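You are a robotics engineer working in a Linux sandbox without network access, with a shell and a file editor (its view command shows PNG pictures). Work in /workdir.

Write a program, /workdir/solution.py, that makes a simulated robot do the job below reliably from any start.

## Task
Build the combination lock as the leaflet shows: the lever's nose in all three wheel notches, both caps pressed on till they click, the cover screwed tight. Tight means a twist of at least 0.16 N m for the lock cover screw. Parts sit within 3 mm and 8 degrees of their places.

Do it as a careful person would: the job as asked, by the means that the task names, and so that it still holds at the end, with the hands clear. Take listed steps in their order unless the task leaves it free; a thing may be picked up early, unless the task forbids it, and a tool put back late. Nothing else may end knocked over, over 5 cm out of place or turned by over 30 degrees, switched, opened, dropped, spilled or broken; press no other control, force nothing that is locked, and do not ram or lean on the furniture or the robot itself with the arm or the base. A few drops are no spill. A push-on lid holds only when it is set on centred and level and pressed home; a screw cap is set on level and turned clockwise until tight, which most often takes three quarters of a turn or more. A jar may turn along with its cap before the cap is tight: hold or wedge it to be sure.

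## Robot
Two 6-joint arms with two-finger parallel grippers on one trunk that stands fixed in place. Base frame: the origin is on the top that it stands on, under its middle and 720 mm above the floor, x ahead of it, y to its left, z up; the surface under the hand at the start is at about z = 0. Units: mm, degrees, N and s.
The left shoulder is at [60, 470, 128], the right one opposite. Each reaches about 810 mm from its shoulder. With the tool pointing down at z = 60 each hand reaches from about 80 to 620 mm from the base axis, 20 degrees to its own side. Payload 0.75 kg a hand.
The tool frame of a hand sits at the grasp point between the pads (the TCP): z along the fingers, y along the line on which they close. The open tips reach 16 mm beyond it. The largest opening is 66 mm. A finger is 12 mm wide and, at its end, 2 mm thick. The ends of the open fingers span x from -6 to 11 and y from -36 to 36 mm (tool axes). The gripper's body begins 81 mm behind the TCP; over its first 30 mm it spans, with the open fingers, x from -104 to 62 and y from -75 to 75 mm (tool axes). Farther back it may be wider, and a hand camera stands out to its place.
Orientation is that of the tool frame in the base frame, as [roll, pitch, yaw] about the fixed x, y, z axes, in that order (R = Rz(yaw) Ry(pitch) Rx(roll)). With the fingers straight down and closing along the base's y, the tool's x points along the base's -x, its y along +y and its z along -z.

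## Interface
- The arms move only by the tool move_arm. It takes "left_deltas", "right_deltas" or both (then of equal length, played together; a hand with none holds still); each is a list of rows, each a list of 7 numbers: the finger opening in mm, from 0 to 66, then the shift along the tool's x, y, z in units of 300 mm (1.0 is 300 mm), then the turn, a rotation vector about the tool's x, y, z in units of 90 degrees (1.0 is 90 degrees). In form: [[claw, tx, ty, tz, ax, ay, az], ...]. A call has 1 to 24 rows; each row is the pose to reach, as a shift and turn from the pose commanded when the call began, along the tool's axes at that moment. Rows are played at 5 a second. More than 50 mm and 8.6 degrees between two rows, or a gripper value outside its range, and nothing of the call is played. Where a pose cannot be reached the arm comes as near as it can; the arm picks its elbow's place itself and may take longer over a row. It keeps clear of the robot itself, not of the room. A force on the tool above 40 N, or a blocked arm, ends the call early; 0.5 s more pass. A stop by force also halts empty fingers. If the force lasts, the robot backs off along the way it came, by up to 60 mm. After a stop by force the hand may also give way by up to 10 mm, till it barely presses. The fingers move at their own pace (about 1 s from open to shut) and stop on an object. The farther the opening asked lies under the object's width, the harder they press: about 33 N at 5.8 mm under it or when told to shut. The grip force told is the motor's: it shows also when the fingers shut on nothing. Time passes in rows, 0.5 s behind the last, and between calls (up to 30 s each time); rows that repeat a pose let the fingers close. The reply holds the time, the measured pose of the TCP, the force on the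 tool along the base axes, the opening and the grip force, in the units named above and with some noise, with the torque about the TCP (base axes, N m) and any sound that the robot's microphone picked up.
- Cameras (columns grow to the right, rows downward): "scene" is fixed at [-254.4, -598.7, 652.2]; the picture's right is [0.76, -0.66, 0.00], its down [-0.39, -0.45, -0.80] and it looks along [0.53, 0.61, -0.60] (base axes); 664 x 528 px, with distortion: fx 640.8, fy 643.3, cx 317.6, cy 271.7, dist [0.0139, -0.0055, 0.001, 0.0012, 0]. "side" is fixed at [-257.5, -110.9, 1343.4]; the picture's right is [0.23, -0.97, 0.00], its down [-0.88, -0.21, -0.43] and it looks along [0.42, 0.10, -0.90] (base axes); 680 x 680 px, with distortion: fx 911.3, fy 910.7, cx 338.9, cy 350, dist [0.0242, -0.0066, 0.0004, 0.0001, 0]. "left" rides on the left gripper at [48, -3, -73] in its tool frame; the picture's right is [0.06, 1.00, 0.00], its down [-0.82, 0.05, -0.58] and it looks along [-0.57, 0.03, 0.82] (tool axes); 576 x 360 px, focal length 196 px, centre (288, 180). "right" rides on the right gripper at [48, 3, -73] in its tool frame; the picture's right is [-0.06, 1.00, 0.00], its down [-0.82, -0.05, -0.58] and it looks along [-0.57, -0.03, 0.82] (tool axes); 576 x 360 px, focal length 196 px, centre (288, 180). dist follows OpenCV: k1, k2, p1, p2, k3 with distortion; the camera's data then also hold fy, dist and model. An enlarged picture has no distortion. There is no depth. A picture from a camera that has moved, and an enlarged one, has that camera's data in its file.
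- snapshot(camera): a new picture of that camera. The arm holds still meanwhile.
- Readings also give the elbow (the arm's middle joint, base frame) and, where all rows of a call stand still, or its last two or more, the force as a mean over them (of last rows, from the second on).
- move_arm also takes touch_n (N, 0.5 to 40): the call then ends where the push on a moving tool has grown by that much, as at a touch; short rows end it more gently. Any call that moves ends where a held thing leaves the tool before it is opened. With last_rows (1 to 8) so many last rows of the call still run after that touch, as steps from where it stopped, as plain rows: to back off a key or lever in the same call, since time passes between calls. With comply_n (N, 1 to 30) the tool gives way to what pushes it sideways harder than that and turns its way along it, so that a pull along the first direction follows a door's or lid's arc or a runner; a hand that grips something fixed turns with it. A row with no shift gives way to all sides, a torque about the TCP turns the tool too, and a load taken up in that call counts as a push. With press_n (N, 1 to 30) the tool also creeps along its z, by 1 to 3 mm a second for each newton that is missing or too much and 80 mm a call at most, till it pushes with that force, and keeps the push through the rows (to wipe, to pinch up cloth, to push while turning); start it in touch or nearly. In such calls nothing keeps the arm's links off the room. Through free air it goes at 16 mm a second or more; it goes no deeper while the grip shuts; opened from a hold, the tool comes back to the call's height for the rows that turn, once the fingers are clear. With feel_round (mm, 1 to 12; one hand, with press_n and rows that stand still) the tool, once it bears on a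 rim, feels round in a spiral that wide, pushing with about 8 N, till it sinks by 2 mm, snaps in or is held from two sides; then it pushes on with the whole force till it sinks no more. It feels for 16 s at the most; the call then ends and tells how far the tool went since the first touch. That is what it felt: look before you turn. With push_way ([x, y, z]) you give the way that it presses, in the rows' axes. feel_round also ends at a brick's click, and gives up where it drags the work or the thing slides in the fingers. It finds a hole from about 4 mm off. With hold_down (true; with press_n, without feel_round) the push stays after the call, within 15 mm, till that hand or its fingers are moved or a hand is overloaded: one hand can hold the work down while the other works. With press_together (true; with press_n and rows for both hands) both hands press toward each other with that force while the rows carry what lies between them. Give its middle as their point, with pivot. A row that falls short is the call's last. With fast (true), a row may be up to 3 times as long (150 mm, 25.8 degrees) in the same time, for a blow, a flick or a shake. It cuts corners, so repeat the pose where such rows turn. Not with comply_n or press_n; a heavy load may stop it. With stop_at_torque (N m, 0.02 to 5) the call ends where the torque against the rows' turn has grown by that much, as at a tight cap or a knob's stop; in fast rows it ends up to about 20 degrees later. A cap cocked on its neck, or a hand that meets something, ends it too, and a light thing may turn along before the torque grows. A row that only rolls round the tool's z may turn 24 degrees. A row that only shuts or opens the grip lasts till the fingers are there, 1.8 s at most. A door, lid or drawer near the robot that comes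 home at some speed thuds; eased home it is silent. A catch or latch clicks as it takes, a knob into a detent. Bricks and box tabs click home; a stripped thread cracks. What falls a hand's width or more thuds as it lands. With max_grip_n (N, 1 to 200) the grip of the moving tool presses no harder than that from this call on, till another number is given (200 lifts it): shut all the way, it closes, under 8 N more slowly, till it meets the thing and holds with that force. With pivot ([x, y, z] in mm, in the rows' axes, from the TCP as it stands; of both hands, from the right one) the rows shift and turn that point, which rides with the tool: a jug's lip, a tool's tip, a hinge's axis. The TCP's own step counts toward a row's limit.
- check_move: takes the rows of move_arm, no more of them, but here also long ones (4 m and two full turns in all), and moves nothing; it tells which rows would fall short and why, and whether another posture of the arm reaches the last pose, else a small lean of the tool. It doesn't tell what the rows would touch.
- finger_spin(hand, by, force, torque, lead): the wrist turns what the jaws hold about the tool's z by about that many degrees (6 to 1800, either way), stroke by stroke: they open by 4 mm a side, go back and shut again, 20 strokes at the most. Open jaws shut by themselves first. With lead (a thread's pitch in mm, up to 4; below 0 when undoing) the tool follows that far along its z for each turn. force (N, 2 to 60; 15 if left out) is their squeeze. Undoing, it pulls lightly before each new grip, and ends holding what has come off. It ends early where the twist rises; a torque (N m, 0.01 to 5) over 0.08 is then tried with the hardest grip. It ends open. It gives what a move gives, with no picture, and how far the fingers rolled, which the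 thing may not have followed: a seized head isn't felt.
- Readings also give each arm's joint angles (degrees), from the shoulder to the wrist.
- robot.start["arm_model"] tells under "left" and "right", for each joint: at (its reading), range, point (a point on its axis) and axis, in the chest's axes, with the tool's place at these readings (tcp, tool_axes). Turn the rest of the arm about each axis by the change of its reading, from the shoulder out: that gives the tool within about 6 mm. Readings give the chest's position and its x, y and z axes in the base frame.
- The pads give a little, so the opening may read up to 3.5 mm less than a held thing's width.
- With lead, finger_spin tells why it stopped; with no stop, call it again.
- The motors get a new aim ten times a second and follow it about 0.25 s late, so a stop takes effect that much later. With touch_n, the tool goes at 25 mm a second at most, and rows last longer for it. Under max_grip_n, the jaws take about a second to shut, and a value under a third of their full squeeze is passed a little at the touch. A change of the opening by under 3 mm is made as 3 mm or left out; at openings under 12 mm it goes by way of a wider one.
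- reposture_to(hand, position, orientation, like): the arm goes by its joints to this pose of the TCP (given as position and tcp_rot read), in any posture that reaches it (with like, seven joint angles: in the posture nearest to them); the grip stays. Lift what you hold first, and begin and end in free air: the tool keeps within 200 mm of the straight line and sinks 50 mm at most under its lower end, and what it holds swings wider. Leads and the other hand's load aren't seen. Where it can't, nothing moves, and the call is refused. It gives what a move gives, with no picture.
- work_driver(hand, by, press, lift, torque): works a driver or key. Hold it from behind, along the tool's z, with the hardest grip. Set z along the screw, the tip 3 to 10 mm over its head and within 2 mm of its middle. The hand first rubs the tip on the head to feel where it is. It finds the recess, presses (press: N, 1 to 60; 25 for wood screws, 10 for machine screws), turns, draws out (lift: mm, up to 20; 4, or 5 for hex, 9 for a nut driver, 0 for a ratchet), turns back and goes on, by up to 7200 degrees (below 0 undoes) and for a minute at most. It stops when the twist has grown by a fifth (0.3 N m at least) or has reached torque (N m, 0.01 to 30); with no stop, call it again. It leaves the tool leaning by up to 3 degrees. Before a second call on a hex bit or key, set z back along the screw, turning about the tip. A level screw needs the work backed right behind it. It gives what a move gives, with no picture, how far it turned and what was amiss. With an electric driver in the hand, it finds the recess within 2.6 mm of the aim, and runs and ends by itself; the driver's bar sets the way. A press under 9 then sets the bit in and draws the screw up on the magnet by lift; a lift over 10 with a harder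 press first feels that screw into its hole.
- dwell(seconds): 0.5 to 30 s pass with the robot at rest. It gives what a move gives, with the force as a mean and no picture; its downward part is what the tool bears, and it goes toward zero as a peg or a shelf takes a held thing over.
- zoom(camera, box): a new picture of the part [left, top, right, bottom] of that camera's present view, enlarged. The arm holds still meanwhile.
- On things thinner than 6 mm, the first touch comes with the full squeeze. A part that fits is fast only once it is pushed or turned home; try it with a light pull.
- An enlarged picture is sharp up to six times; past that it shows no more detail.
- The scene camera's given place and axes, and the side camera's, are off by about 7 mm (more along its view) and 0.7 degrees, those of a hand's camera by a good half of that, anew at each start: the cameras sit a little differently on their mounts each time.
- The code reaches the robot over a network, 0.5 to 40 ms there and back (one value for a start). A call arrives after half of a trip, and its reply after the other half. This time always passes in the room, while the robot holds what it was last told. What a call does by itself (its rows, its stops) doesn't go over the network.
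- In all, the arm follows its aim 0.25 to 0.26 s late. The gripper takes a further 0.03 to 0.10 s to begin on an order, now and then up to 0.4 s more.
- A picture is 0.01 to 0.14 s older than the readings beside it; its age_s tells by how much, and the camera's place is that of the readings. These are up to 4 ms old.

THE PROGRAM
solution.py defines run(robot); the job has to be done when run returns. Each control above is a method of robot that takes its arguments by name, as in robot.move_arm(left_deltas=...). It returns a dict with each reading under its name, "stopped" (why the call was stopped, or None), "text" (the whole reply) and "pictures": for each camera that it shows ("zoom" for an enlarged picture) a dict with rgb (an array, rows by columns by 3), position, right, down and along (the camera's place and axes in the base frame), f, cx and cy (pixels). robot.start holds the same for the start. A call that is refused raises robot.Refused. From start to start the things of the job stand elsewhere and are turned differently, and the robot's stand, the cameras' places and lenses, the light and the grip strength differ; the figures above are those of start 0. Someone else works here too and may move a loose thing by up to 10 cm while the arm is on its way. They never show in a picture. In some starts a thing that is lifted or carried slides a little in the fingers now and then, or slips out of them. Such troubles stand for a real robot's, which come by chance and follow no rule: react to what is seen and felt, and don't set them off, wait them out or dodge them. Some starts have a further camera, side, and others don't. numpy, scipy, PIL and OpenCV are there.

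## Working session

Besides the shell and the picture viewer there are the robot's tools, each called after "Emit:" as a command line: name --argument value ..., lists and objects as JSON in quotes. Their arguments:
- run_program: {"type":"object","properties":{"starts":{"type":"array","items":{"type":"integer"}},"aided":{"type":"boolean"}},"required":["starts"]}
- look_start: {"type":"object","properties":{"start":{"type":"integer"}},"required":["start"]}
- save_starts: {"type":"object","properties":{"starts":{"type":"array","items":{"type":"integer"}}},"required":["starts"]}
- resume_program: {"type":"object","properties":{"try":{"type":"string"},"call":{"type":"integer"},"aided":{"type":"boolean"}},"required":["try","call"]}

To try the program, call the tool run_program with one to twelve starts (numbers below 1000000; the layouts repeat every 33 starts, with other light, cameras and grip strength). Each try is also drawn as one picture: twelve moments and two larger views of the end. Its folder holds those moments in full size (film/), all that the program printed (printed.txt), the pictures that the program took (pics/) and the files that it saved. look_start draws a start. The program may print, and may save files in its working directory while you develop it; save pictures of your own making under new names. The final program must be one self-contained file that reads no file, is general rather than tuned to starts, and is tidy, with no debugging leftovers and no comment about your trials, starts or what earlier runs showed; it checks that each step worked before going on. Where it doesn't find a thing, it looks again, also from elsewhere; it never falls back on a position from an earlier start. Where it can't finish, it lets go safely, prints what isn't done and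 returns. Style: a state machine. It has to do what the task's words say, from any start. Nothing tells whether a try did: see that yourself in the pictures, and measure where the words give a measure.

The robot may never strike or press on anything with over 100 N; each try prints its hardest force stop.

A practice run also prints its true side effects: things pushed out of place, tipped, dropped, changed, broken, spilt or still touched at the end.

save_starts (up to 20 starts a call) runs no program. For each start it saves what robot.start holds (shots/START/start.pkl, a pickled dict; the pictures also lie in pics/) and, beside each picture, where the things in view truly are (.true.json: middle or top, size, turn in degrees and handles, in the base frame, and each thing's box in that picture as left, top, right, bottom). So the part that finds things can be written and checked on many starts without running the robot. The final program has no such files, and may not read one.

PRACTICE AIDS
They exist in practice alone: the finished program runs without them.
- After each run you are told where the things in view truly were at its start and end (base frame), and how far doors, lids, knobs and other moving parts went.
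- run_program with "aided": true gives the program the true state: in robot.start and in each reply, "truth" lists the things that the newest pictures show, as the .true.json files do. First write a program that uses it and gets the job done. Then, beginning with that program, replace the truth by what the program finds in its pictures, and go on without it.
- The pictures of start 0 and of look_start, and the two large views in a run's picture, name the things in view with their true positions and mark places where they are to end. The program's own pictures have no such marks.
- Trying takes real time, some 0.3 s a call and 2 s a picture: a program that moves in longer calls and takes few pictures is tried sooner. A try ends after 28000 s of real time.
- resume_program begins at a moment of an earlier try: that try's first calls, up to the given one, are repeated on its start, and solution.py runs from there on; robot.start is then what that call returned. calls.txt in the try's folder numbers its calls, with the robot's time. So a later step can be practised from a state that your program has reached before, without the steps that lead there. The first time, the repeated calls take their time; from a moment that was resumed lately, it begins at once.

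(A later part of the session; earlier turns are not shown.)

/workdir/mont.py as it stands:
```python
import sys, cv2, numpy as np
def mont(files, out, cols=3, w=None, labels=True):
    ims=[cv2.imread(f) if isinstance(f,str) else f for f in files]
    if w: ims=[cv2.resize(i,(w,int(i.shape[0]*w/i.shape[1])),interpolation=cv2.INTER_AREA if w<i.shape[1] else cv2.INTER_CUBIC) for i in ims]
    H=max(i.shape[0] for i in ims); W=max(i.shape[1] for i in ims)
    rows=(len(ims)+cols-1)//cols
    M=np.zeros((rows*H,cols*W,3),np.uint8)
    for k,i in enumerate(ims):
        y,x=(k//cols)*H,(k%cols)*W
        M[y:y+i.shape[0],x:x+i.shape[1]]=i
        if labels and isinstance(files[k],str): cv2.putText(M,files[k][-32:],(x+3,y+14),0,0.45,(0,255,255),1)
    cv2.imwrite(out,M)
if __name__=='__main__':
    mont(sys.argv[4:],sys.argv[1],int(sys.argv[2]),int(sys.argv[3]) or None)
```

View /workdir/runs/032_start61/film.png

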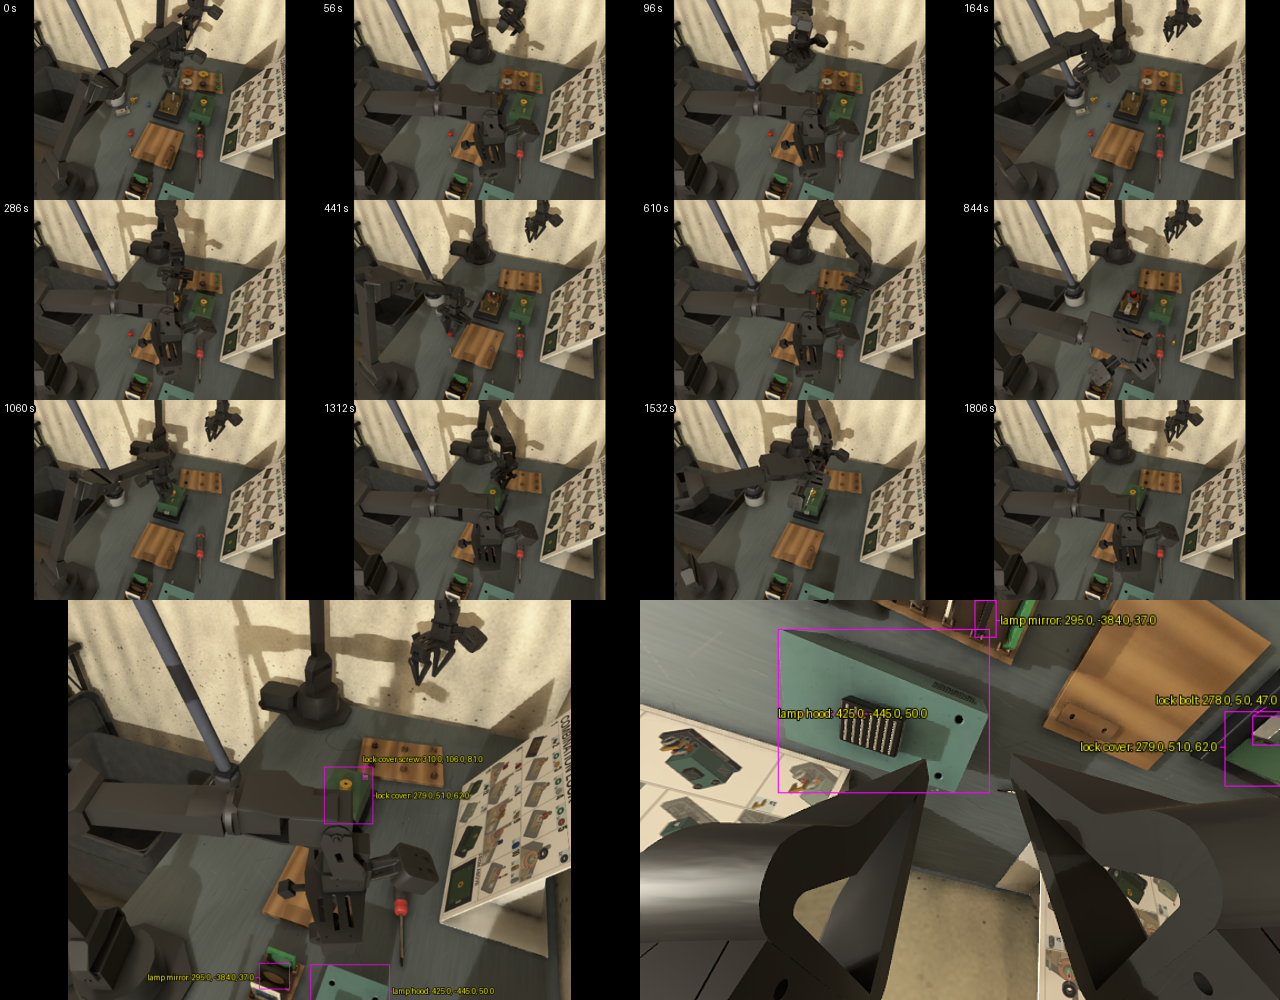

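```bash
cd /workdir; for s in 45 61; do echo "=== $s"; awk '/== hand_over/{p=1} p' runs/032_start$s/notes.txt | grep -vE "land|== |RSS|PLAN|FOUND|CAL" | cut -c1-150 | head -75; done
```

```text
=== 45
[573]   fit 198 DRIVER [-1.82  0.4   1.21 -0.46 -1.2   0.76] score 0.63 n 206
[573]   fit 199 DRIVER [ 3.91  0.4   2.72 -0.46 -1.23  0.76] score 0.63 n 206
[573]   fit 200 DRIVER [-4.11  0.45 -1.04 -0.46 -1.7   0.74] score 0.55 n 205
[573]   fit 201 DRIVER [-2.03  0.44  0.49 -0.39  0.36  0.72] score 0.41 n 194
[573]   fit 202 DRIVER [ 2.28  0.76  1.43 -0.47  0.39  0.85] score 0.40 n 183
[573]   fit 203 DRIVER [-0.07  0.    0.09 -0.   -0.06  0.  ] score 0.63 n 206
[573]   driver in hand [ 0.49 -1.11 -1.49 -0.85 -1.25 -0.26] 0.63
[576]   fit 204 DRIVER [ 2.69  0.41  0.43  0.13  0.57 -0.  ] score 0.51 n 91
[576]   in giver [ 1.68  0.63  0.44  0.13  0.57 -0.  ] 0.51
[587]   fit 205 DRIVER [-0.67 -0.12  0.23 -1.6  -0.95 -0.01] score 0.36 n 275
[587]   fit 206 DRIVER [-1.02 -0.19 -5.01 -1.67 -0.8  -0.01] score 0.35 n 275
[587]   fit 207 DRIVER [ 0.29  0.09  3.98 -1.38 -1.37 -0.01] score 0.35 n 264
[587]   fit 208 DRIVER [ 1.03 -0.45  1.02 -1.63 -0.32 -0.  ] score 0.27 n 260
[587]   fit 209 DRIVER [ 1.97 -0.85 -1.75 -1.68  0.38  0.  ] score 0.28 n 256
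[587]   fit 210 DRIVER [-0.15 -0.12  0.09 -0.09  0.06 -0.  ] score 0.38 n 275
[587]   driver in hand [-2.73  2.4  -0.27  0.9   1.69  0.01] 0.36
[587]   fit 211 SCREW [ 0.1  -0.25 -0.01  0.   -0.    0.  ] score 0.77 n 117
[587]   tip in hand [-2.4   2.73  0.27] head 0.77 [ 0.1  -0.25 -0.01]
[587]   lean 0.0
[590]   on [-0.51  0.53 -0.41] [4.7, -11.0, 3.6]
[591]   in [-0.98  0.79 -0.91] [2.6, -6.4, 13.5]
[595] TIGHTEN False [ 0.99  1.85 -2.14] turned -270.97408873206774 None
[603]   fit 212 DRIVER [ 1.52 -0.5  -0.91  2.84  0.91  0.  ] score 0.48 n 285
[603]   fit 213 DRIVER [ 0.84 -0.67 -3.8   2.69  0.84  0.  ] score 0.46 n 282
[603]   fit 214 DRIVER [ 1.49 -0.29  4.88  2.82  0.89  0.  ] score 0.48 n 285
[603]   fit 215 DRIVER [ 3.94 -0.15  1.33  2.29  0.59  0.01] score 0.40 n 265
[603]   fit 216 DRIVER [ 2.58 -0.59  0.59  2.35 -0.43  0.02] score 0.28 n 258
[603]   fit 217 DRIVER [ 0.06 -0.06 -0.15  0.07 -0.02 -0.  ] score 0.49 n 286
[603]   driver in hand [ 5.65 -3.14  1.24 -0.89 -2.9   0.02] 0.48
[603]   fit 218 SCREW [ 0.14 -0.06 -0.01 -0.   -0.    0.  ] score 0.73 n 102
[603]   tip in hand [ 0.75 -2.95 -0.76] head 0.73 [ 0.14 -0.06 -0.01]
[603]   lean 0.0
[605]   on [-0.43 -1.57  0.17] [3.6, -11.5, 3.9]
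[606]   in [-0.4  -1.33  0.07] [1.0, -4.1, 10.6]
[610] TIGHTEN False [ 0.7   3.5  -8.47] turned -270.12162726565117 None
[618]   fit 219 DRIVER [-2.58  1.33  1.07 -1.09 -1.17 -0.01] score 0.38 n 277
[618]   fit 220 DRIVER [-0.88  1.68  2.25 -1.06 -1.55 -0.01] score 0.34 n 256
[618]   fit 221 DRIVER [-0.39  1.32 -2.38 -1.16  0.49  0.  ] score 0.43 n 277
[618]   fit 222 DRIVER [-0.36  1.22  2.86 -1.09  0.1   0.  ] score 0.42 n 274
[618]   fit 223 DRIVER [ 0.91  1.09  1.19 -1.13  0.92  0.01] score 0.37 n 268
[618]   fit 224 DRIVER [-0.07  0.05 -0.36  0.06 -0.35 -0.  ] score 0.42 n 275
[618]   driver in hand [-3.26  0.22  8.79 -0.13  1.1   0.  ] 0.43
[618]   fit 225 SCREW [-0.31 -0.21 -0.01  0.   -0.    0.  ] score 0.71 n 115
[618]   tip in hand [ 0.53  0.49 -9.48] head 0.71 [-0.31 -0.21 -0.01]
[618]   lean 0.0
[620]   on [0.43 0.51 2.97] [5.1, -10.9, 6.4]
[621]   in [1.15 1.76 0.28] [-1.4, 3.5, 7.0]
[623]   >> move_arm stopped in row 10 (left hand): the torque grew by the amount asked; the commanded pose is now the measured one
[623] TIGHTEN True [ 0.68  1.49 -1.42] turned -28.79268993929236 stopped in row 10 (left hand): the torque grew by the amount asked; the commanded pos
[630]   fit 226 DRIVER [ 2.2   0.09 -0.81 -0.18  0.31  0.  ] score 0.55 n 273
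[630]   fit 227 DRIVER [ 1.15  0.13 -1.8  -0.22 -0.15  0.  ] score 0.49 n 275
[630]   fit 228 DRIVER [ 2.09  0.1   5.01 -0.18  0.14  0.  ] score 0.56 n 272
[630]   fit 229 DRIVER [ 3.47  0.08  3.34 -0.09  0.78  0.  ] score 0.39 n 265
[630]   fit 230 DRIVER [ 3.73  0.04  5.86 -0.07  0.88  0.  ] score 0.38 n 254
[630]   fit 231 DRIVER [-0.16  0.03 -0.09 -0.   -0.15  0.  ] score 0.55 n 273
[630]   driver in hand [-0.44 -2.31  0.89 -0.15  0.18  0.  ] 0.55
[630]   fit 232 SCREW [ 0.33 -0.33 -0.02  0.    0.    0.  ] score 0.71 n 109
[630]   tip in hand [  2.84   0.93 -10.38] head 0.71 [ 0.33 -0.33 -0.02]
[630]   lean 0.0
[632]   on [-1.43 -1.17  0.52] [4.4, -5.3, 7.5]
[633]   in [-1.79 -1.36  0.52] [1.2, -1.6, 18.5]
[635]   >> move_arm stopped in row 20 (left hand): the torque grew by the amount asked; the commanded pose is now the measured one
[635] TIGHTEN True [ 0.27  1.26 -1.22] turned -66.73517890371302 stopped in row 20 (left hand): the torque grew by the amount asked; the commanded pos
[642]   fit 233 DRIVER [-1.15 -0.35 -0.49 -0.54  2.39  0.01] score 0.57 n 202
[642]   fit 234 DRIVER [-0.63  0.19  1.51 -0.02  0.74  0.  ] score 0.40 n 207
[642]   fit 235 DRIVER [-0.97 -0.39  5.22 -0.55  2.41  0.01] score 0.57 n 202
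[642]   fit 236 DRIVER [ 1.86  0.18  2.56 -0.05  1.62  0.  ] score 0.42 n 190
[642]   fit 237 DRIVER [ 2.27  0.22  3.9   0.04  1.96 -0.  ] score 0.43 n 168
[642]   fit 238 DRIVER [ 0.06 -0.02  0.    0.01  0.04 -0.  ] score 0.58 n 202
[642]   driver in hand [-0.57 -3.21  0.59 -2.43  0.54 -0.01] 0.57
[646]   fit 239 DRIVER [ 0.36 -0.07  1.5   0.97 -1.33 -0.  ] score 0.52 n 165
[646]   in giver [ 2.71  1.65  1.54  0.97 -1.33 -0.  ] 0.52
[659]   fit 240 DRIVER [ 2.92 -0.38  0.03 -0.2  -0.01 -0.06] score 0.58 n 237
[659]   fit 241 DRIVER [ 2.93 -0.38  0.02 -0.2  -0.01 -0.06] score 0.58 n 237
[659] DOWN screwdriver 0.58
=== 61
[704]   fit 206 DRIVER [-0.5  -0.06  0.83  0.06 -0.95 -0.1 ] score 0.67 n 198
[704]   fit 207 DRIVER [ 5.37 -0.06  0.93  0.08 -3.23 -0.12] score 0.60 n 199
[704]   fit 208 DRIVER [-6.26 -0.07 -0.66  0.06 -0.91 -0.1 ] score 0.67 n 198
[704]   fit 209 DRIVER [-1.17 -0.07  0.27  0.03  0.97 -0.06] score 0.42 n 188
[704]   fit 210 DRIVER [-0.15 -0.16  0.01  0.05  0.53 -0.09] score 0.38 n 181
[704]   fit 211 DRIVER [-0.02  0.    0.02  0.   -0.03 -0.  ] score 0.67 n 198
[704]   driver in hand [ 0.77  0.14 -0.28  0.11 -0.98  0.03] 0.67
[707]   fit 212 DRIVER [ 2.34  0.98 -0.75 -1.04  1.58 -0.  ] score 0.50 n 114
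[707]   in giver [-0.45 -0.85 -0.7  -1.04  1.58 -0.  ] 0.5
[718]   fit 213 DRIVER [-0.37 -0.31  1.05 -0.69 -0.75 -0.  ] score 0.37 n 260
[718]   fit 214 DRIVER [-0.87 -0.36 -3.75 -0.74 -0.64 -0.  ] score 0.36 n 263
[718]   fit 215 DRIVER [ 2.43 -0.11 -3.58 -0.34 -1.05 -0.  ] score 0.30 n 270
[718]   fit 216 DRIVER [ 2.66 -0.13  1.67 -0.34 -1.09 -0.  ] score 0.31 n 264
[718]   fit 217 DRIVER [ 1.22 -1.07  0.91 -0.91  0.77  0.  ] score 0.26 n 274
[718]   fit 218 DRIVER [-0.06 -0.06  0.06 -0.04  0.   -0.  ] score 0.37 n 259
[718]   driver in hand [-0.93  1.75 -1.09  0.75  0.73  0.  ] 0.37
[718]   fit 219 SCREW [-0.81 -1.67 -0.01  0.   -0.    0.  ] score 0.75 n 117
[718]   tip in hand [-1.75  0.93  1.09] head 0.75 [-0.81 -1.67 -0.01]
[718]   lean 0.0
[722]   on [ 0.43 -0.14  2.69] [5.8, -14.5, 7.5]
[723]   in [ 0.37 -0.46  2.58] [2.5, -8.8, 14.8]
[727] TIGHTEN False [-0.24 -1.4   1.25] turned -271.06059213467347 None
[735]   fit 220 DRIVER [-0.35 -0.34 -0.25  1.66 -0.07  0.01] score 0.44 n 260
[735]   fit 221 DRIVER [-0.61  0.12 -5.69  1.24 -0.34  0.01] score 0.49 n 259
[735]   fit 222 DRIVER [-0.38 -0.22  5.38  1.61 -0.11  0.01] score 0.44 n 259
[735]   fit 223 DRIVER [ 2.36 -0.12  1.57  1.94  0.68  0.  ] score 0.35 n 275
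[735]   fit 224 DRIVER [ 1.35 -0.11  2.51  1.74  1.03 -0.  ] score 0.31 n 268
[735]   fit 225 DRIVER [ 0.11  0.02 -0.48 -0.02  0.04 -0.  ] score 0.51 n 259
[735]   driver in hand [ 1.93  1.11  0.19  0.3  -1.22  0.01] 0.49
[735]   fit 226 SCREW [-0.09  0.02 -0.01  0.   -0.    0.  ] score 0.74 n 117
[735]   tip in hand [-2.85 -1.01  0.92] head 0.74 [-0.09  0.02 -0.01]
[735]   lean 0.0
[740]   on [ 0.28 -0.91  1.42] [6.8, -16.1, 6.4]
[741]   in [-1.14  0.16 -0.2 ] [3.0, -8.3, 10.9]
[745]   >> move_arm stopped in row 8 (left hand): the torque grew by the amount asked; the commanded pose is now the measured one
[745] TIGHTEN True [ 1.67  1.52 -5.43] turned -215.24376913639964 stopped in row 8 (left hand): the torque grew by the amount asked; the commanded pos
[753]   fit 227 DRIVER [-4.73  0.91 -1.68  0.4   2.23  0.  ] score 0.34 n 289
[753]   fit 228 DRIVER [-1.26  0.9  -1.04  0.62 -1.11  0.01] score 0.24 n 254
[753]   fit 229 DRIVER [-3.34  0.71 -0.06  0.3   1.94  0.  ] score 0.31 n 287
[753]   fit 230 DRIVER [-2.09  0.59  2.26  0.38  1.62  0.  ] score 0.30 n 280
[753]   fit 231 DRIVER [-0.77  0.18  1.07  0.2   1.8   0.  ] score 0.34 n 275
[753]   fit 232 DRIVER [ 0.21  0.   -0.9   0.02  0.   -0.  ] score 0.34 n 289
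[753]   driver in hand [-0.16  0.63  2.58 -2.23 -0.41  0.03] 0.34
[753]   fit 233 SCREW [-1.42 -1.28 -0.01  0.   -0.    0.  ] score 0.74 n 115
[753]   tip in hand [-3.44 -0.83 -1.68] head 0.74 [-1.42 -1.28 -0.01]
[753]   lean 0.0
[758]   on [-0.45  0.82  0.13] [4.3, -5.3, 2.7]
[759]   in [ 0.44  0.51 -0.59] [2.5, -2.7, 10.5]
[762]   >> move_arm stopped in row 12 (left hand): the torque grew by the amount asked; the commanded pose is now the measured one
[762] TIGHTEN True [-0.79 -2.69 -3.22] turned -134.49556852622607 stopped in row 12 (left hand): the torque grew by the amount asked; the commanded po
[769]   fit 234 DRIVER [-0.71 -0.67  2.79 -0.4   2.94  0.02] score 0.38 n 223
[769]   fit 235 DRIVER [-2.03 -0.5   0.65 -0.44  2.7   0.02] score 0.40 n 223
[769]   fit 236 DRIVER [-0.92 -0.75  1.93 -0.41  3.61  0.02] score 0.41 n 227
[769]   fit 237 DRIVER [-5.83 -0.76  4.11 -0.68  0.14  0.01] score 0.58 n 214
[769]   fit 238 DRIVER [-2.22 -0.98  2.36 -0.56  2.44  0.02] score 0.52 n 208
[769]   fit 239 DRIVER [-0.36 -0.06  0.83 -0.05  0.38  0.  ] score 0.58 n 214
[769]   driver in hand [-0.54  5.36  7.19 -0.53  0.73  0.01] 0.58
[773]   fit 240 DRIVER [ 0.27 -0.32 -0.44 -1.67 -1.48  0.  ] score 0.47 n 176
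[773]   in giver [ 2.88 -3.27 -0.36 -1.67 -1.48  0.  ] 0.47
[779] TROUBLE hand_back Trouble('the second hand did not get hold of the screwdriver')
[784]   fit 241 DRIVER [ 0.01  0.04  2.13 -0.01  1.81  0.  ] score 0.61 n 229
[784]   fit 242 DRIVER [-0.76  0.03 -1.82 -0.07  2.42  0.  ] score 0.58 n 235
[784]   fit 243 DRIVER [ 2.52  0.    1.76  0.07  1.24 -0.  ] score 0.55 n 213
[784]   fit 244 DRIVER [ 0.08 -0.03 -0.39 -0.07 -0.56  0.  ] score 0.46 n 204
[784]   fit 245 DRIVER [ 0.05 -0.1   0.93 -0.1  -0.78  0.  ] score 0.46 n 197
[784]   fit 246 DRIVER [-0.19 -0.    0.42 -0.01  0.16  0.  ] score 0.62 n 231
[784]   driver in hand [-0.08 -3.22 -2.48 -1.97  0.02  0.01] 0.61
[787]   fit 247 DRIVER [-1.86 -0.77 -0.94  0.1  -0.53 -0.  ] score 0.56 n 175
[787]   in giver [-0.91 -0.6  -0.94  0.1  -0.53 -0.  ] 0.56
[802]   fit 248 DRIVER [ 0.55 -0.62  0.01  0.01 -0.   -1.73] score 0.32 n 225
[802]   fit 249 DRIVER [ 1.88 -0.88 -0.02 -0.01  0.   -0.94] score 0.26 n 225
[802] DOWN screwdriver 0.32
[904]   fit 250 DRIVER [-0.57 -0.48  0.03  0.05 -0.    0.34] score 0.58 n 228
[904] AT screwdriver 0.58 228
[906]   grip 22.7 28.1 miss [-0.06 -0.   -1.05]
```

```bash
cd /workdir; for d in runs/032_start*; do echo -n "$(basename $d): "; grep -h "TIGHTEN" $d/notes.txt | sed -E 's/.*TIGHTEN (\w+) (\[.*\]) turned (-?[0-9]+).*/\1 \2 \3;/' | tr '\n' ' '; echo; done; grep -h "TIGHTEN True" runs/032_start45/notes.txt | cut -c1-250
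```

```text
032_start36: True [0.85 0.55 0.31] -200; True [-0.07 -1.19  0.15] -53; 
032_start45: False [ 0.99  1.85 -2.14] -270; False [ 0.7   3.5  -8.47] -270; True [ 0.68  1.49 -1.42] -28; True [ 0.27  1.26 -1.22] -66; 
032_start46: True [ 0.98  2.69 -0.07] -91; True [-1.76  1.58 -0.08] -57; 
032_start47: True [-0.32 -1.19 -0.24] -71; True [ 0.65  0.95 -0.99] -134; 
032_start48: True [ 3.62  1.01 -0.29] -228; True [-0.99 -1.53  0.42] -43; 
032_start50: True [-1.02  1.79 -0.38] -136; True [-0.06  0.36 -0.99] -19; 
032_start51: True [-0.2   1.59  0.48] -260; True [-0.94 -0.42 -0.08] -26; 
032_start54: True [-1.05  1.05 -0.04] -28; True [-0.18  1.87 -0.88] -147; 
032_start59: True [-0.62 -1.53  0.01] -18; True [-0.57  0.53  0.08] -90; 
032_start61: False [-0.24 -1.4   1.25] -271; True [ 1.67  1.52 -5.43] -215; True [-0.79 -2.69 -3.22] -134; 
[623] TIGHTEN True [ 0.68  1.49 -1.42] turned -28.79268993929236 stopped in row 10 (left hand): the torque grew by the amount asked; the commanded pose is now the measured one
[635] TIGHTEN True [ 0.27  1.26 -1.22] turned -66.73517890371302 stopped in row 20 (left hand): the torque grew by the amount asked; the commanded pose is now the measured one
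```

```bash
cd /workdir; f() { grep -B1 "SEATED $2" runs/$1/notes.txt | grep " fit " | tail -1 | awk '{printf "runs/'$1'/ov%03d.jpg", $3}'; }; python3 mont.py /tmp/m.png 3 420 $(f 032_start45 "lever \[") $(f 032_start45 "lever cap") $(f 032_start45 plunger) $(f 032_start61 plunger) $(f 032_start61 "screw 1") $(f 032_start61 "screw 2"); grep -hE "SEATED (lever|plunger|screw)" runs/032_start{45,61}/notes.txt | cut -c1-120
```

```text
[306] SEATED lever [-0.36 -0.18  0.73  0.33 -1.61  0.71] [0.59, 0.6, 0.46]
[327] SEATED lever cap [ 0.21 -0.04  1.7  -0.14  0.13 -0.  ] [0.59, 0.59, 0.56]
[377] SEATED plunger [-0.05 -0.39  0.73 -0.07  0.05 -0.  ] [0.72, 0.72, 0.71]
[445] SEATED screw 1 [-0.28  0.45  3.35 -0.93 -0.67 -0.01] [0.7, 0.72, 0.73]
[485] SEATED screw 1 [ 0.72  0.56 -1.61 -1.16  0.85 -0.01] [0.72, 0.73, 0.43]
[525] SEATED screw 2 [-0.3   0.34  5.96 -0.78 -0.26 -0.  ] [0.47, 0.71, 0.71]
[563] SEATED screw 2 [-0.08  0.03 -0.41 -0.35  0.   -0.  ] [0.72, 0.73, 0.51]
[326] SEATED lever [-0.31  0.15  2.35  0.06 -0.88  0.1 ] [0.56, 0.53, 0.6]
[346] SEATED lever cap [-1.34 -0.24  0.76  0.11  1.18  0.  ] [0.47, 0.52, 0.43]
[512] SEATED plunger [ 0.02  0.42  1.   -0.03 -0.01  0.  ] [0.74, 0.74, 0.73]
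[573] SEATED screw 1 [ 0.75  0.24  2.61 -0.65  0.71  0.  ] [0.74, 0.75, 0.75]
[613] SEATED screw 1 [ 0.09 -0.19 -0.29  0.45 -0.02  0.  ] [0.76, 0.75, 0.7]
[655] SEATED screw 2 [-1.07  0.4   3.68 -0.31 -1.    0.01] [0.67, 0.68, 0.67]
[692] SEATED screw 2 [-0.5   0.07 -1.92 -0.38 -0.26 -0.01] [0.49, 0.44, 0.17]
```

View /tmp/m.png

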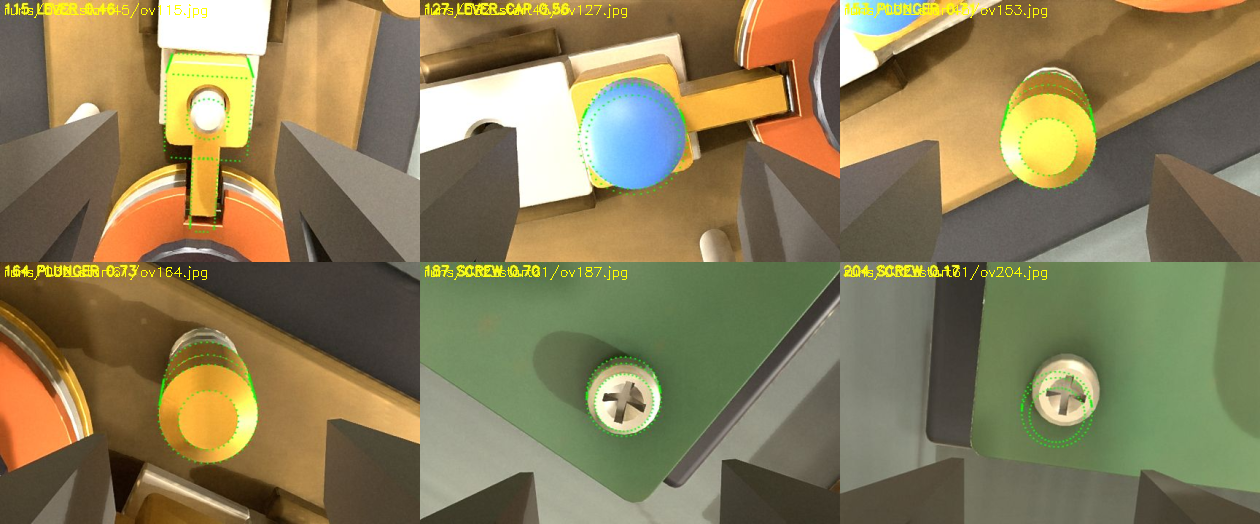

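```bash
cd /workdir; cat build.py; cat src/00_head.py src/10_geometry.py src/30_camera.py; sed -n 1,94p src/40_shape.py
```

```text
"""python3 build.py [dev files...]  -> solution.py; lines that end in #dev are left out of the final build"""
import glob, sys
text = ''.join(open(f).read() for f in sorted(glob.glob('/workdir/src/*.py'))).rstrip() + '\n'
open('/workdir/core.py', 'w').write(text + 'def note(*a): pass\ncheckpoint = note_trouble = note\n')
if len(sys.argv) == 1:
    text = ''.join(l for l in text.splitlines(True) if not l.rstrip().endswith('#dev'))
for f in sys.argv[1:]:
    text += '\n\n' + open(f).read()
open('/workdir/solution.py', 'w').write(text)
print(len(text.splitlines()), 'lines')
"""Build the combination lock with a two-armed robot.

The arms first calibrate their joints and hand cameras on pictures of the bench and map it.
A state machine then takes the parts in the leaflet's order: find, pick, relay or stand up
where needed, fit, verify. Lengths are in mm, angles in degrees, poses are 4 x 4 matrices.
"""
from collections import Counter
from dataclasses import dataclass, field
from functools import cached_property, lru_cache
from itertools import islice, product

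import cv2
import numpy as np
from scipy import ndimage, sparse
from scipy.sparse.csgraph import connected_components
from scipy.spatial import ConvexHull
from scipy.spatial.transform import Rotation

X, Y, Z = 0, 1, 2
UP = np.array([0.0, 0.0, 1.0])


class Trouble(Exception):
    """A step did not work out."""


# ---------------------------------------------------------------- geometry

def rot(axis, degrees):
    """Turn about a coordinate axis; an array of angles gives an array of poses."""
    angle = np.radians(degrees)
    T = np.zeros(np.shape(angle) + (4, 4))
    i, j = (axis + 1) % 3, (axis + 2) % 3
    T[..., axis, axis] = T[..., 3, 3] = 1
    T[..., i, i] = T[..., j, j] = np.cos(angle)
    T[..., j, i], T[..., i, j] = np.sin(angle), -np.sin(angle)
    return T


def shift(x=0.0, y=0.0, z=0.0):
    offset = np.stack(np.broadcast_arrays(x, y, z), -1)
    T = np.tile(np.eye(4), offset.shape[:-1] + (1, 1))
    T[..., :3, 3] = offset
    return T


def make_pose(position, matrix):
    T = shift(*position)
    T[:3, :3] = Rotation.from_matrix(matrix).as_matrix()
    return T


def small_pose(step):
    """Pose from a shift and a rotation vector."""
    return make_pose(step[:3], Rotation.from_rotvec(step[3:], degrees=True).as_matrix())


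def pose_step(T):
    """Shift and rotation vector of a pose."""
    turn = Rotation.from_matrix(T[..., :3, :3]).as_rotvec(degrees=True)
    return np.concatenate([T[..., :3, 3], turn], -1)


def apply(T, points):
    return np.asarray(points) @ np.swapaxes(T[..., :3, :3], -1, -2) + T[..., None, :3, 3].reshape(
        T.shape[:-2] + (1,) * (np.ndim(points) - 1) + (3,))


def unit(vectors):
    return vectors / np.maximum(norm(vectors, axis=-1, keepdims=True), 1e-9)


def angle_between(a, b):
    return np.degrees(np.arccos(np.clip(np.sum(unit(a) * unit(b), -1), -1, 1)))


def wrap(degrees):
    return (degrees + 180) % 360 - 180


def heading(vector):
    return np.degrees(np.arctan2(vector[..., Y], vector[..., X]))


def grid(*axes):
    """All combinations of the given values, one flat array for each axis."""
    return [a.ravel().astype(float) for a in np.meshgrid(*axes, indexing='ij')]


inv, norm = np.linalg.inv, np.linalg.norm
DOWN = rot(Y, 180)


# ---------------------------------------------------------------- cameras and their calibration

class View:
    """A hand camera's picture and the true pose it was taken from."""

    def __init__(self, arm, picture):
        self.arm, self.rgb = arm, np.asarray(picture['rgb'], np.uint8)
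        self.focal = float(picture['f'])
        self.centre = np.array([picture['cx'], picture['cy']]) - 0.5
        self.size = np.array(self.rgb.shape[1::-1])
        self.told_joints = arm.told_joints(told_camera(picture) @ inv(arm.told_mount))
        self.width = self.gap = arm.read('grip_width')
        self.correction = np.eye(4)
        self.update()

    def update(self):
        self.pose = self.arm.forward(self.told_joints + self.arm.offset) @ self.arm.mount @ self.correction
        self.tool = self.pose @ inv(self.arm.mount)
        self.eye = self.pose[:3, 3]

    @property
    def fingers(self):
        return finger_shape(round(self.gap, 1)), self.tool

    def project(self, points):
        """Pixels and depths of points."""
        local = (points - self.eye) @ self.pose[:3, :3]
        depth = np.maximum(local[..., 2:], 1e-3)
        return self.focal * local[..., :2] / depth + self.centre, depth[..., 0]

    def inside(self, pixels, margin=2):
        return np.all((pixels >= margin) & (pixels < self.size - 1 - margin), -1)

    def on_plane(self, pixel, height):
        ray = self.pose[:3, :3] @ np.append((np.asarray(pixel) - self.centre) / self.focal, 1)
        return self.eye + ray * (height - self.eye[Z]) / ray[Z]

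    def homography(self, corner, cell, height):
        """From a level grid (rows along x, columns along y) to pixels."""
        plane = np.array([[0, cell, corner[X]], [cell, 0, corner[Y]], [0, 0, height]], float)
        plane[:, 2] -= self.eye
        lens = np.array([[self.focal, 0, self.centre[0]], [0, self.focal, self.centre[1]], [0, 0, 1]])
        return lens @ self.pose[:3, :3].T @ plane

    def from_above(self, image, corner, cell, shape, height):
        """An image of this view laid onto a level grid."""
        return cv2.warpPerspective(image, self.homography(corner, cell, height), shape[::-1],
                                   flags=cv2.INTER_LINEAR | cv2.WARP_INVERSE_MAP)


def take_view(arm, points=None):
    """A picture from a hand's camera, enlarged round the given points."""
    if points is None:
        return View(arm, arm.link.call('snapshot', camera=arm.side)['pictures'][arm.side])
    local = apply(inv(arm.pose @ arm.mount), points)
    pixels = np.clip(arm.lens[:2] + arm.lens[2] * local[:, :2] / np.maximum(local[:, 2:], 1), 0, arm.frame)
    size = arm.frame * np.clip(np.ceil(72 * (np.ptp(pixels, axis=0) / arm.frame).max()) / 72, 1 / 6, 1)
    corner = np.clip(np.rint((pixels.min(0) + pixels.max(0) - size) / 2), 0, arm.frame - size)
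    box = np.rint(np.r_[corner, corner + size]).astype(int).tolist()
    return View(arm, arm.link.call('zoom', camera=arm.side, box=box)['pictures']['zoom'])


def bench_features(view, cell=0.7, size=720):
    """Upright SIFT features of a view laid onto the bench: pixels, places and descriptors."""
    corner = view.on_plane(view.size / 2, 0)[:2] - cell * size / 2
    grey = cv2.cvtColor(view.rgb, cv2.COLOR_RGB2GRAY).astype(np.float32)
    grey = np.clip(120 * (grey / np.median(grey)) ** 0.6, 1, 255)
    flat = view.from_above(grey, corner, cell, (size, size), 5).astype(np.uint8)
    sift = cv2.SIFT_create(1300, contrastThreshold=0.008)
    found = sift.detect(flat, cv2.erode((flat > 0).astype(np.uint8), np.ones((15, 15))))
    keys = list({key.pt: key for key in found}.values())
    for key in keys:
        key.angle = 0
    keys, descriptors = sift.compute(flat, keys)
    if len(keys) < 12:
        return np.zeros((0, 2)), np.zeros((0, 2)), np.zeros((0, 128), np.float32)
    spots = np.array([key.pt for key in keys]) - 0.25
    places = corner + cell * spots[:, ::-1]
    pixels, _ = view.project(np.c_[places, np.full(len(places), 5)])
    return pixels, places, np.sqrt(descriptors / descriptors.sum(1, keepdims=True))


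def match_features(first, second, reach=75):
    """Index pairs of the features that two views share."""
    (_, here, mine), (_, there, yours) = first, second
    if min(len(here), len(there)) < 12 or norm(here.mean(0) - there.mean(0)) > 330:
        return np.zeros((0, 2), int)
    likeness = mine @ yours.T
    for axis in (X, Y):
        likeness *= abs(here[:, axis, None].astype(np.float32) - there[:, axis].astype(np.float32)) < reach
    rows, best = np.arange(len(here)), likeness.argmax(1)
    top, mutual = likeness[rows, best], likeness.argmax(0)[best] == rows
    likeness[rows, best] = 0
    good = rows[mutual & (top > 0.88) & (1 - top < 0.7 * (1 - likeness.max(1)))]
    if len(good) >= 12:
        _, agree = cv2.findHomography(here[good], there[best[good]], cv2.RANSAC, 4.0)
        if agree is not None and agree.sum() >= 12:
            return np.c_[good, best[good]][agree.ravel() > 0]
    return np.zeros((0, 2), int)


def feature_tracks(views):
    """Landmarks seen three times or more: for each sighting its view, landmark and pixel; their places."""
    features = [bench_features(view) for view in views]
    first = np.cumsum([0] + [len(f[0]) for f in features])
    pairs = np.vstack([match_features(features[i], features[j]) + first[[i, j]]
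                       for i in range(len(views)) for j in range(i)])
    graph = sparse.coo_matrix((np.ones(len(pairs)), pairs.T), shape=(first[-1], first[-1]))
    label = connected_components(graph, directed=False)[1]
    keep = np.bincount(label)[label] >= 3
    if keep.sum() < 300:
        raise Trouble('the pictures of the bench do not overlap')
    landmark = np.unique(label[keep], return_inverse=True)[1]
    pixels, places = (np.vstack([f[k] for f in features])[keep] for k in (0, 1))
    points = np.zeros((landmark.max() + 1, 3))
    points[landmark, :2] = places
    return np.repeat(np.arange(len(views)), np.diff(first))[keep], landmark, pixels, points


def camera_slopes(view):
    """How the camera moves, in its own axes, with the six joint offsets, the arm's stand and its own mount."""
    arm, steps = view.arm, 0.01 * np.eye(6)
    moved = np.vstack([arm.forward(view.told_joints + arm.offset + steps) @ arm.mount @ view.correction,
                       [arm.stand @ small_pose(step) @ inv(arm.stand) @ view.pose for step in steps]])
    return np.c_[100 * pose_step(inv(view.pose) @ moved).T, np.eye(6)]


def adjust_bundle(arms, views, tracks, tolerances, stand_spread, mount_spread):
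    """Fit joint offsets, stands, camera mounts and landmarks to the sightings; gives the median error in pixels."""
    seen_in, landmark, pixels, points = tracks
    mounts = [arm.mount for arm in arms]
    count, rows = len(views), np.repeat(np.arange(2 * len(pixels)), 9)
    columns = np.c_[6 * seen_in[:, None] + np.arange(6), 6 * count + 3 * landmark[:, None] + np.arange(3)]
    spread = np.r_[np.tile(np.r_[[3.0] * 6, stand_spread, [mount_spread] * 3, [0.4] * 3], len(arms)),
                   np.tile([0.3] * 3 + [0.06] * 3, count)]
    stiffness = (0.4 / spread) ** 2
    focal = np.array([view.focal for view in views])[seen_in, None]
    centre = np.array([view.centre for view in views])[seen_in]
    for tolerance in tolerances:
        poses = np.array([view.pose for view in views])[seen_in]
        local = np.einsum('nji,nj->ni', poses[:, :3, :3], points[landmark] - poses[:, :3, 3])
        error = pixels - centre - focal * local[:, :2] / local[:, 2:]
        weight = 1 / np.sqrt(1 + (error ** 2).sum(1) / tolerance ** 2)
        slope = np.zeros((len(local), 2, 3))
        slope[:, 0, 0] = slope[:, 1, 1] = focal[:, 0] / local[:, 2]
        slope[:, :, 2] = -focal * local[:, :2] / local[:, 2:] ** 2
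        slope *= weight[:, None, None]
        blocks = np.concatenate([-slope, np.radians(np.cross(slope, local[:, None])),
                                 np.einsum('nak,njk->naj', slope, poses[:, :3, :3])], 2)
        jacobian = sparse.csr_matrix((blocks.ravel(), (rows, np.repeat(columns, 2, 0).ravel())))
        on_bench = np.zeros_like(points) + 1e-5
        on_bench[:, Z] += 0.1 / tolerance ** 2 / (1 + (points[:, Z] / (2 * tolerance)) ** 2) ** 2
        normal = (jacobian.T @ jacobian + sparse.diags(np.r_[np.zeros(6 * count), on_bench.ravel()])).tocsr()
        pull = jacobian.T @ (error * weight[:, None]).ravel()
        pull[6 * count + Z::3] -= on_bench[:, Z] * points[:, Z]
        cameras, marks = slice(6 * count), slice(6 * count, None)
        loose = normal[marks, marks].tobsr((3, 3))
        loose.data[:] = inv(loose.data)
        coupling = normal[cameras, marks]
        reduced = normal[cameras, cameras].toarray() - (coupling @ loose @ coupling.T).toarray()
        chain = np.c_[np.zeros((6 * count, 18 * len(arms))), np.eye(6 * count)]
        for i, view in enumerate(views):
            k = arms.index(view.arm)
            chain[6 * i:6 * i + 6, 18 * k:18 * k + 18] = camera_slopes(view)
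        now = np.concatenate([np.r_[arm.offset, pose_step(shift(*-arm.shoulder) @ arm.stand), pose_step(inv(mount) @ arm.mount)]
                              for arm, mount in zip(arms, mounts)] + [pose_step(view.correction) for view in views])
        step = np.linalg.solve(chain.T @ reduced @ chain + np.diag(stiffness),
                               chain.T @ (pull[cameras] - coupling @ (loose @ pull[marks])) - stiffness * now)
        points += np.clip(loose @ (pull[marks] - coupling.T @ (chain @ step)), -40, 40).reshape(-1, 3)
        for arm, change in zip(arms, step[:18 * len(arms)].reshape(-1, 18)):
            arm.offset, arm.aim = arm.offset + change[:6], arm.aim + change[:6]
            arm.stand, arm.mount = arm.stand @ small_pose(change[6:12]), arm.mount @ small_pose(change[12:])
        for view, change in zip(views, step[18 * len(arms):].reshape(-1, 6)):
            view.correction = view.correction @ small_pose(change)
            view.update()
    return float(np.median(norm(error, axis=1)))


# ---------------------------------------------------------------- shapes and how they are fitted to pictures

class Shape:
    """A rigid thing as convex solids, fixed edges and round walls whose outline depends on the view."""

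    def __init__(self, spacing):
        self.spacing, self.edges, self.walls, self.solids = spacing, [], [], []

    def along(self, length):
        count = int(np.clip(np.ceil(length / self.spacing), 2, 48))
        return (np.arange(count)[:, None] + 0.5) / count

    def lines(self, *corners):
        for a, b in zip(np.array(corners, float), np.array(corners[1:], float)):
            points = a + self.along(norm(b - a)) * (b - a)
            self.edges.append(np.c_[points, np.tile(unit(b - a), (len(points), 1))])
        return self

    def ring(self, radius, z, at=(0, 0), gap=0.0):
        """A level circle, open by `gap` degrees to either side of the x axis."""
        angle = np.radians(gap + (360 - 2 * gap) * self.along(max(2 * np.pi * radius, 16 * self.spacing)))
        cos, sin, zero = np.cos(angle), np.sin(angle), 0 * angle
        self.edges.append(np.c_[at[0] + radius * cos, at[1] + radius * sin, z + zero, -sin, cos, zero])
        return self

    def box(self, xs, ys, zs, rounding=0.0):
        """A block; rounded edges show a little inside its corners."""
        low, high = np.array([xs, ys, zs], float).T + [[0.3 * rounding], [-0.3 * rounding]]
        self.solids.append(np.array(list(product(*zip(low, high)))))
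        for axis, corner in product(range(3), self.solids[-1]):
            if corner[axis] == low[axis]:
                step = np.eye(3)[axis]
                self.lines(corner + rounding * step, corner + (high[axis] - low[axis] - rounding) * step)
        return self

    def lathe(self, *profile, at=(0, 0), gap=0.0, smooth=False):
        """A round body through (radius, height) points, from the bottom up; a smooth one shows no rims."""
        around = np.radians(np.arange(0, 360, 22.5))
        rims = [np.c_[at[0] + r * np.cos(around), at[1] + r * np.sin(around), z + 0 * around] for r, z in profile]
        self.solids.append(np.vstack(rims))
        for (r0, z0), (r1, z1) in zip(profile, profile[1:]):
            for t in self.along(np.hypot(r1 - r0, z1 - z0))[:, 0]:
                self.walls.append([*at, r0 + t * (r1 - r0), z0 + t * (z1 - z0), (r1 - r0) / (z1 - z0)])
        for radius, z in () if smooth else profile:
            self.ring(radius, z, at, gap)
        return self

    @cached_property
    def corners(self):
        return np.vstack(self.solids)

    @cached_property
    def skin(self):
        """Points spread over its surface."""
        return np.vstack([self.corners, self.outline(np.array([1e3, 0, 0]))[0][::4]])

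    @cached_property
    def middle(self):
        return (self.corners.min(0) + self.corners.max(0)) / 2

    @cached_property
    def radius(self):
        return norm(self.corners - self.middle, axis=1).max()

    @cached_property
    def flip(self):
        return shift(z=2 * self.middle[Z]) @ rot(X, 180)

    @cached_property
    def breadth(self):
        return np.ptp(self.corners, axis=0)[:2].min()

    @cached_property
    def grain(self):
        """The step in which its place is searched."""
        return max(1.3, min(self.radius / 14, self.breadth / 10))

    @cached_property
    def faces(self):
        return [np.unique(ConvexHull(solid).equations.round(4), axis=0) for solid in self.solids]

    def outline(self, eye):
        """Points and directions of all edges as seen from `eye`, hidden ones included."""
        edges = list(self.edges)
        if self.walls:
            x, y, radius, z, slope = np.array(self.walls).T
            cosine = (radius + slope * (eye[Z] - z)) / np.hypot(eye[X] - x, eye[Y] - y)
            seen = abs(cosine) < 0.97
            for side in (-1, 1):
                angle = np.arctan2(eye[Y] - y, eye[X] - x) + side * np.arccos(np.clip(cosine, -1, 1))
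                cos, sin = np.cos(angle), np.sin(angle)
                edges.append(np.c_[x + radius * cos, y + radius * sin, z, slope * cos, slope * sin, 1 + 0 * z][seen])
        edges = np.vstack(edges)
        return edges[:, :3], unit(edges[:, 3:])
```

```bash
cd /workdir; awk '/== plan plunger/{p=1} /== plan cover/{p=0} p' runs/032_start36/notes.txt | grep -E "PLAN|HELD|push|PECK|SEATED|BASE|wiggle" | cut -c1-150 | head -60
```

```text
[404] PLAN plunger right 6.0 final tilts [10, 10] [  45.   50.   51.   -7.   72. -133.] [  66.   39.   63.   -6.   70. -142.] pt [ 1.59  0.   19.63]
[416]   fit 154 BASE [-0.03 -0.1   0.1  -0.   -0.   -0.  ] score 0.67 n 515
[416]   fit 155 BASE [-0.03 -0.1   0.1  -0.   -0.   -0.  ] score 0.67 n 516
[416]   HELD [-0.71  0.41 -0.03 -0.01 -0.31 -0.03] [0.62, 0.58, 0.34]
[421]   push 5.3 0 [ 0.2  -0.31  4.03] [2.0, 3.5, 11.6] 12.2
[424]   fit 159 BASE [ 0.1   0.09 -0.02 -0.   -0.   -0.01] score 0.67 n 513
[424]   fit 160 BASE [ 0.1   0.09 -0.02 -0.   -0.   -0.01] score 0.67 n 513
[424]   HELD [-0.73  0.42 -0.   -0.01 -0.26 -0.05] [0.61, 0.59, 0.34]
[424]   PECK [-1.12 -0.65]
[426]   push 5.3 0 [ 0.81 -0.25  3.62] [-0.3, 0.7, 6.9] 12.2
[429]   fit 164 BASE [-0.05 -0.29  0.17 -0.   -0.    0.02] score 0.67 n 519
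[429]   fit 165 BASE [-0.05 -0.29  0.17 -0.   -0.    0.02] score 0.67 n 519
[429]   HELD [-0.78  0.39  0.07  0.05 -0.39  0.21] [0.61, 0.58, 0.35]
[429]   PECK [1.13 0.65]
[433]   push 5.3 0 [0.72 0.76 4.71] [2.2, 5.6, 8.9] 12.2
[436]   fit 169 BASE [ 0.07  0.29 -0.21 -0.   -0.   -0.01] score 0.69 n 520
[436]   fit 170 BASE [ 0.07  0.29 -0.21 -0.   -0.   -0.01] score 0.69 n 520
[436]   HELD [-0.71  0.45 -0.04 -0.03 -0.35 -0.13] [0.64, 0.58, 0.34]
[436]   PECK [-0.66  1.12]
[440]   push 5.3 0 [1.48 1.77 5.09] [2.6, 5.2, 10.8] 12.2
[443]   fit 174 BASE [-0.19 -0.02  0.29 -0.   -0.    0.  ] score 0.68 n 514
[443]   fit 175 BASE [-0.19 -0.02  0.29 -0.   -0.    0.  ] score 0.68 n 514
[443]   HELD [-0.71  0.46 -0.06 -0.01 -0.44 -0.06] [0.66, 0.59, 0.35]
[443]   PECK [ 0.65 -1.13]
[447]   push 5.3 0 [-0.36  0.12  3.43] [0.9, 2.8, 8.9] 12.2
[450]   fit 179 BASE [ 0.18 -0.07 -0.39 -0.   -0.   -0.01] score 0.68 n 517
[450]   fit 180 BASE [ 0.18 -0.07 -0.39 -0.   -0.   -0.01] score 0.68 n 517
[450]   HELD [-0.73  0.46 -0.02 -0.03 -0.43 -0.14] [0.66, 0.58, 0.36]
[450]   PECK [0. 0.]
[452]   push 5.3 0 [ 0.14 -0.77  3.77] [0.7, 2.3, 9.8] 12.2
[455]   fit 184 BASE [ 0.06  0.01  0.22 -0.   -0.    0.02] score 0.67 n 516
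[455]   fit 185 BASE [ 0.06  0.01  0.22 -0.   -0.    0.02] score 0.67 n 516
[455]   HELD [-0.7   0.43 -0.02  0.03 -0.21  0.12] [0.62, 0.58, 0.35]
[455]   PECK [-2.25 -1.3 ]
[460]   push 5.3 0 [ 1.51 -0.31  1.87] [0.7, 0.8, 3.6] 12.2
[461]   push 0.0 0 [ 1.27 -0.98  2.27] [0.6, 3.0, 2.9] 12.2
[465]   fit 189 BASE [-0.05  0.11  0.3  -0.   -0.    0.07] score 0.65 n 593
[465]   fit 190 BASE [-0.05  0.11  0.3  -0.   -0.    0.07] score 0.65 n 593
[465] SEATED plunger [ 0.38 -0.15  1.17  0.2  -0.05  0.  ] [0.72, 0.71, 0.7]
```

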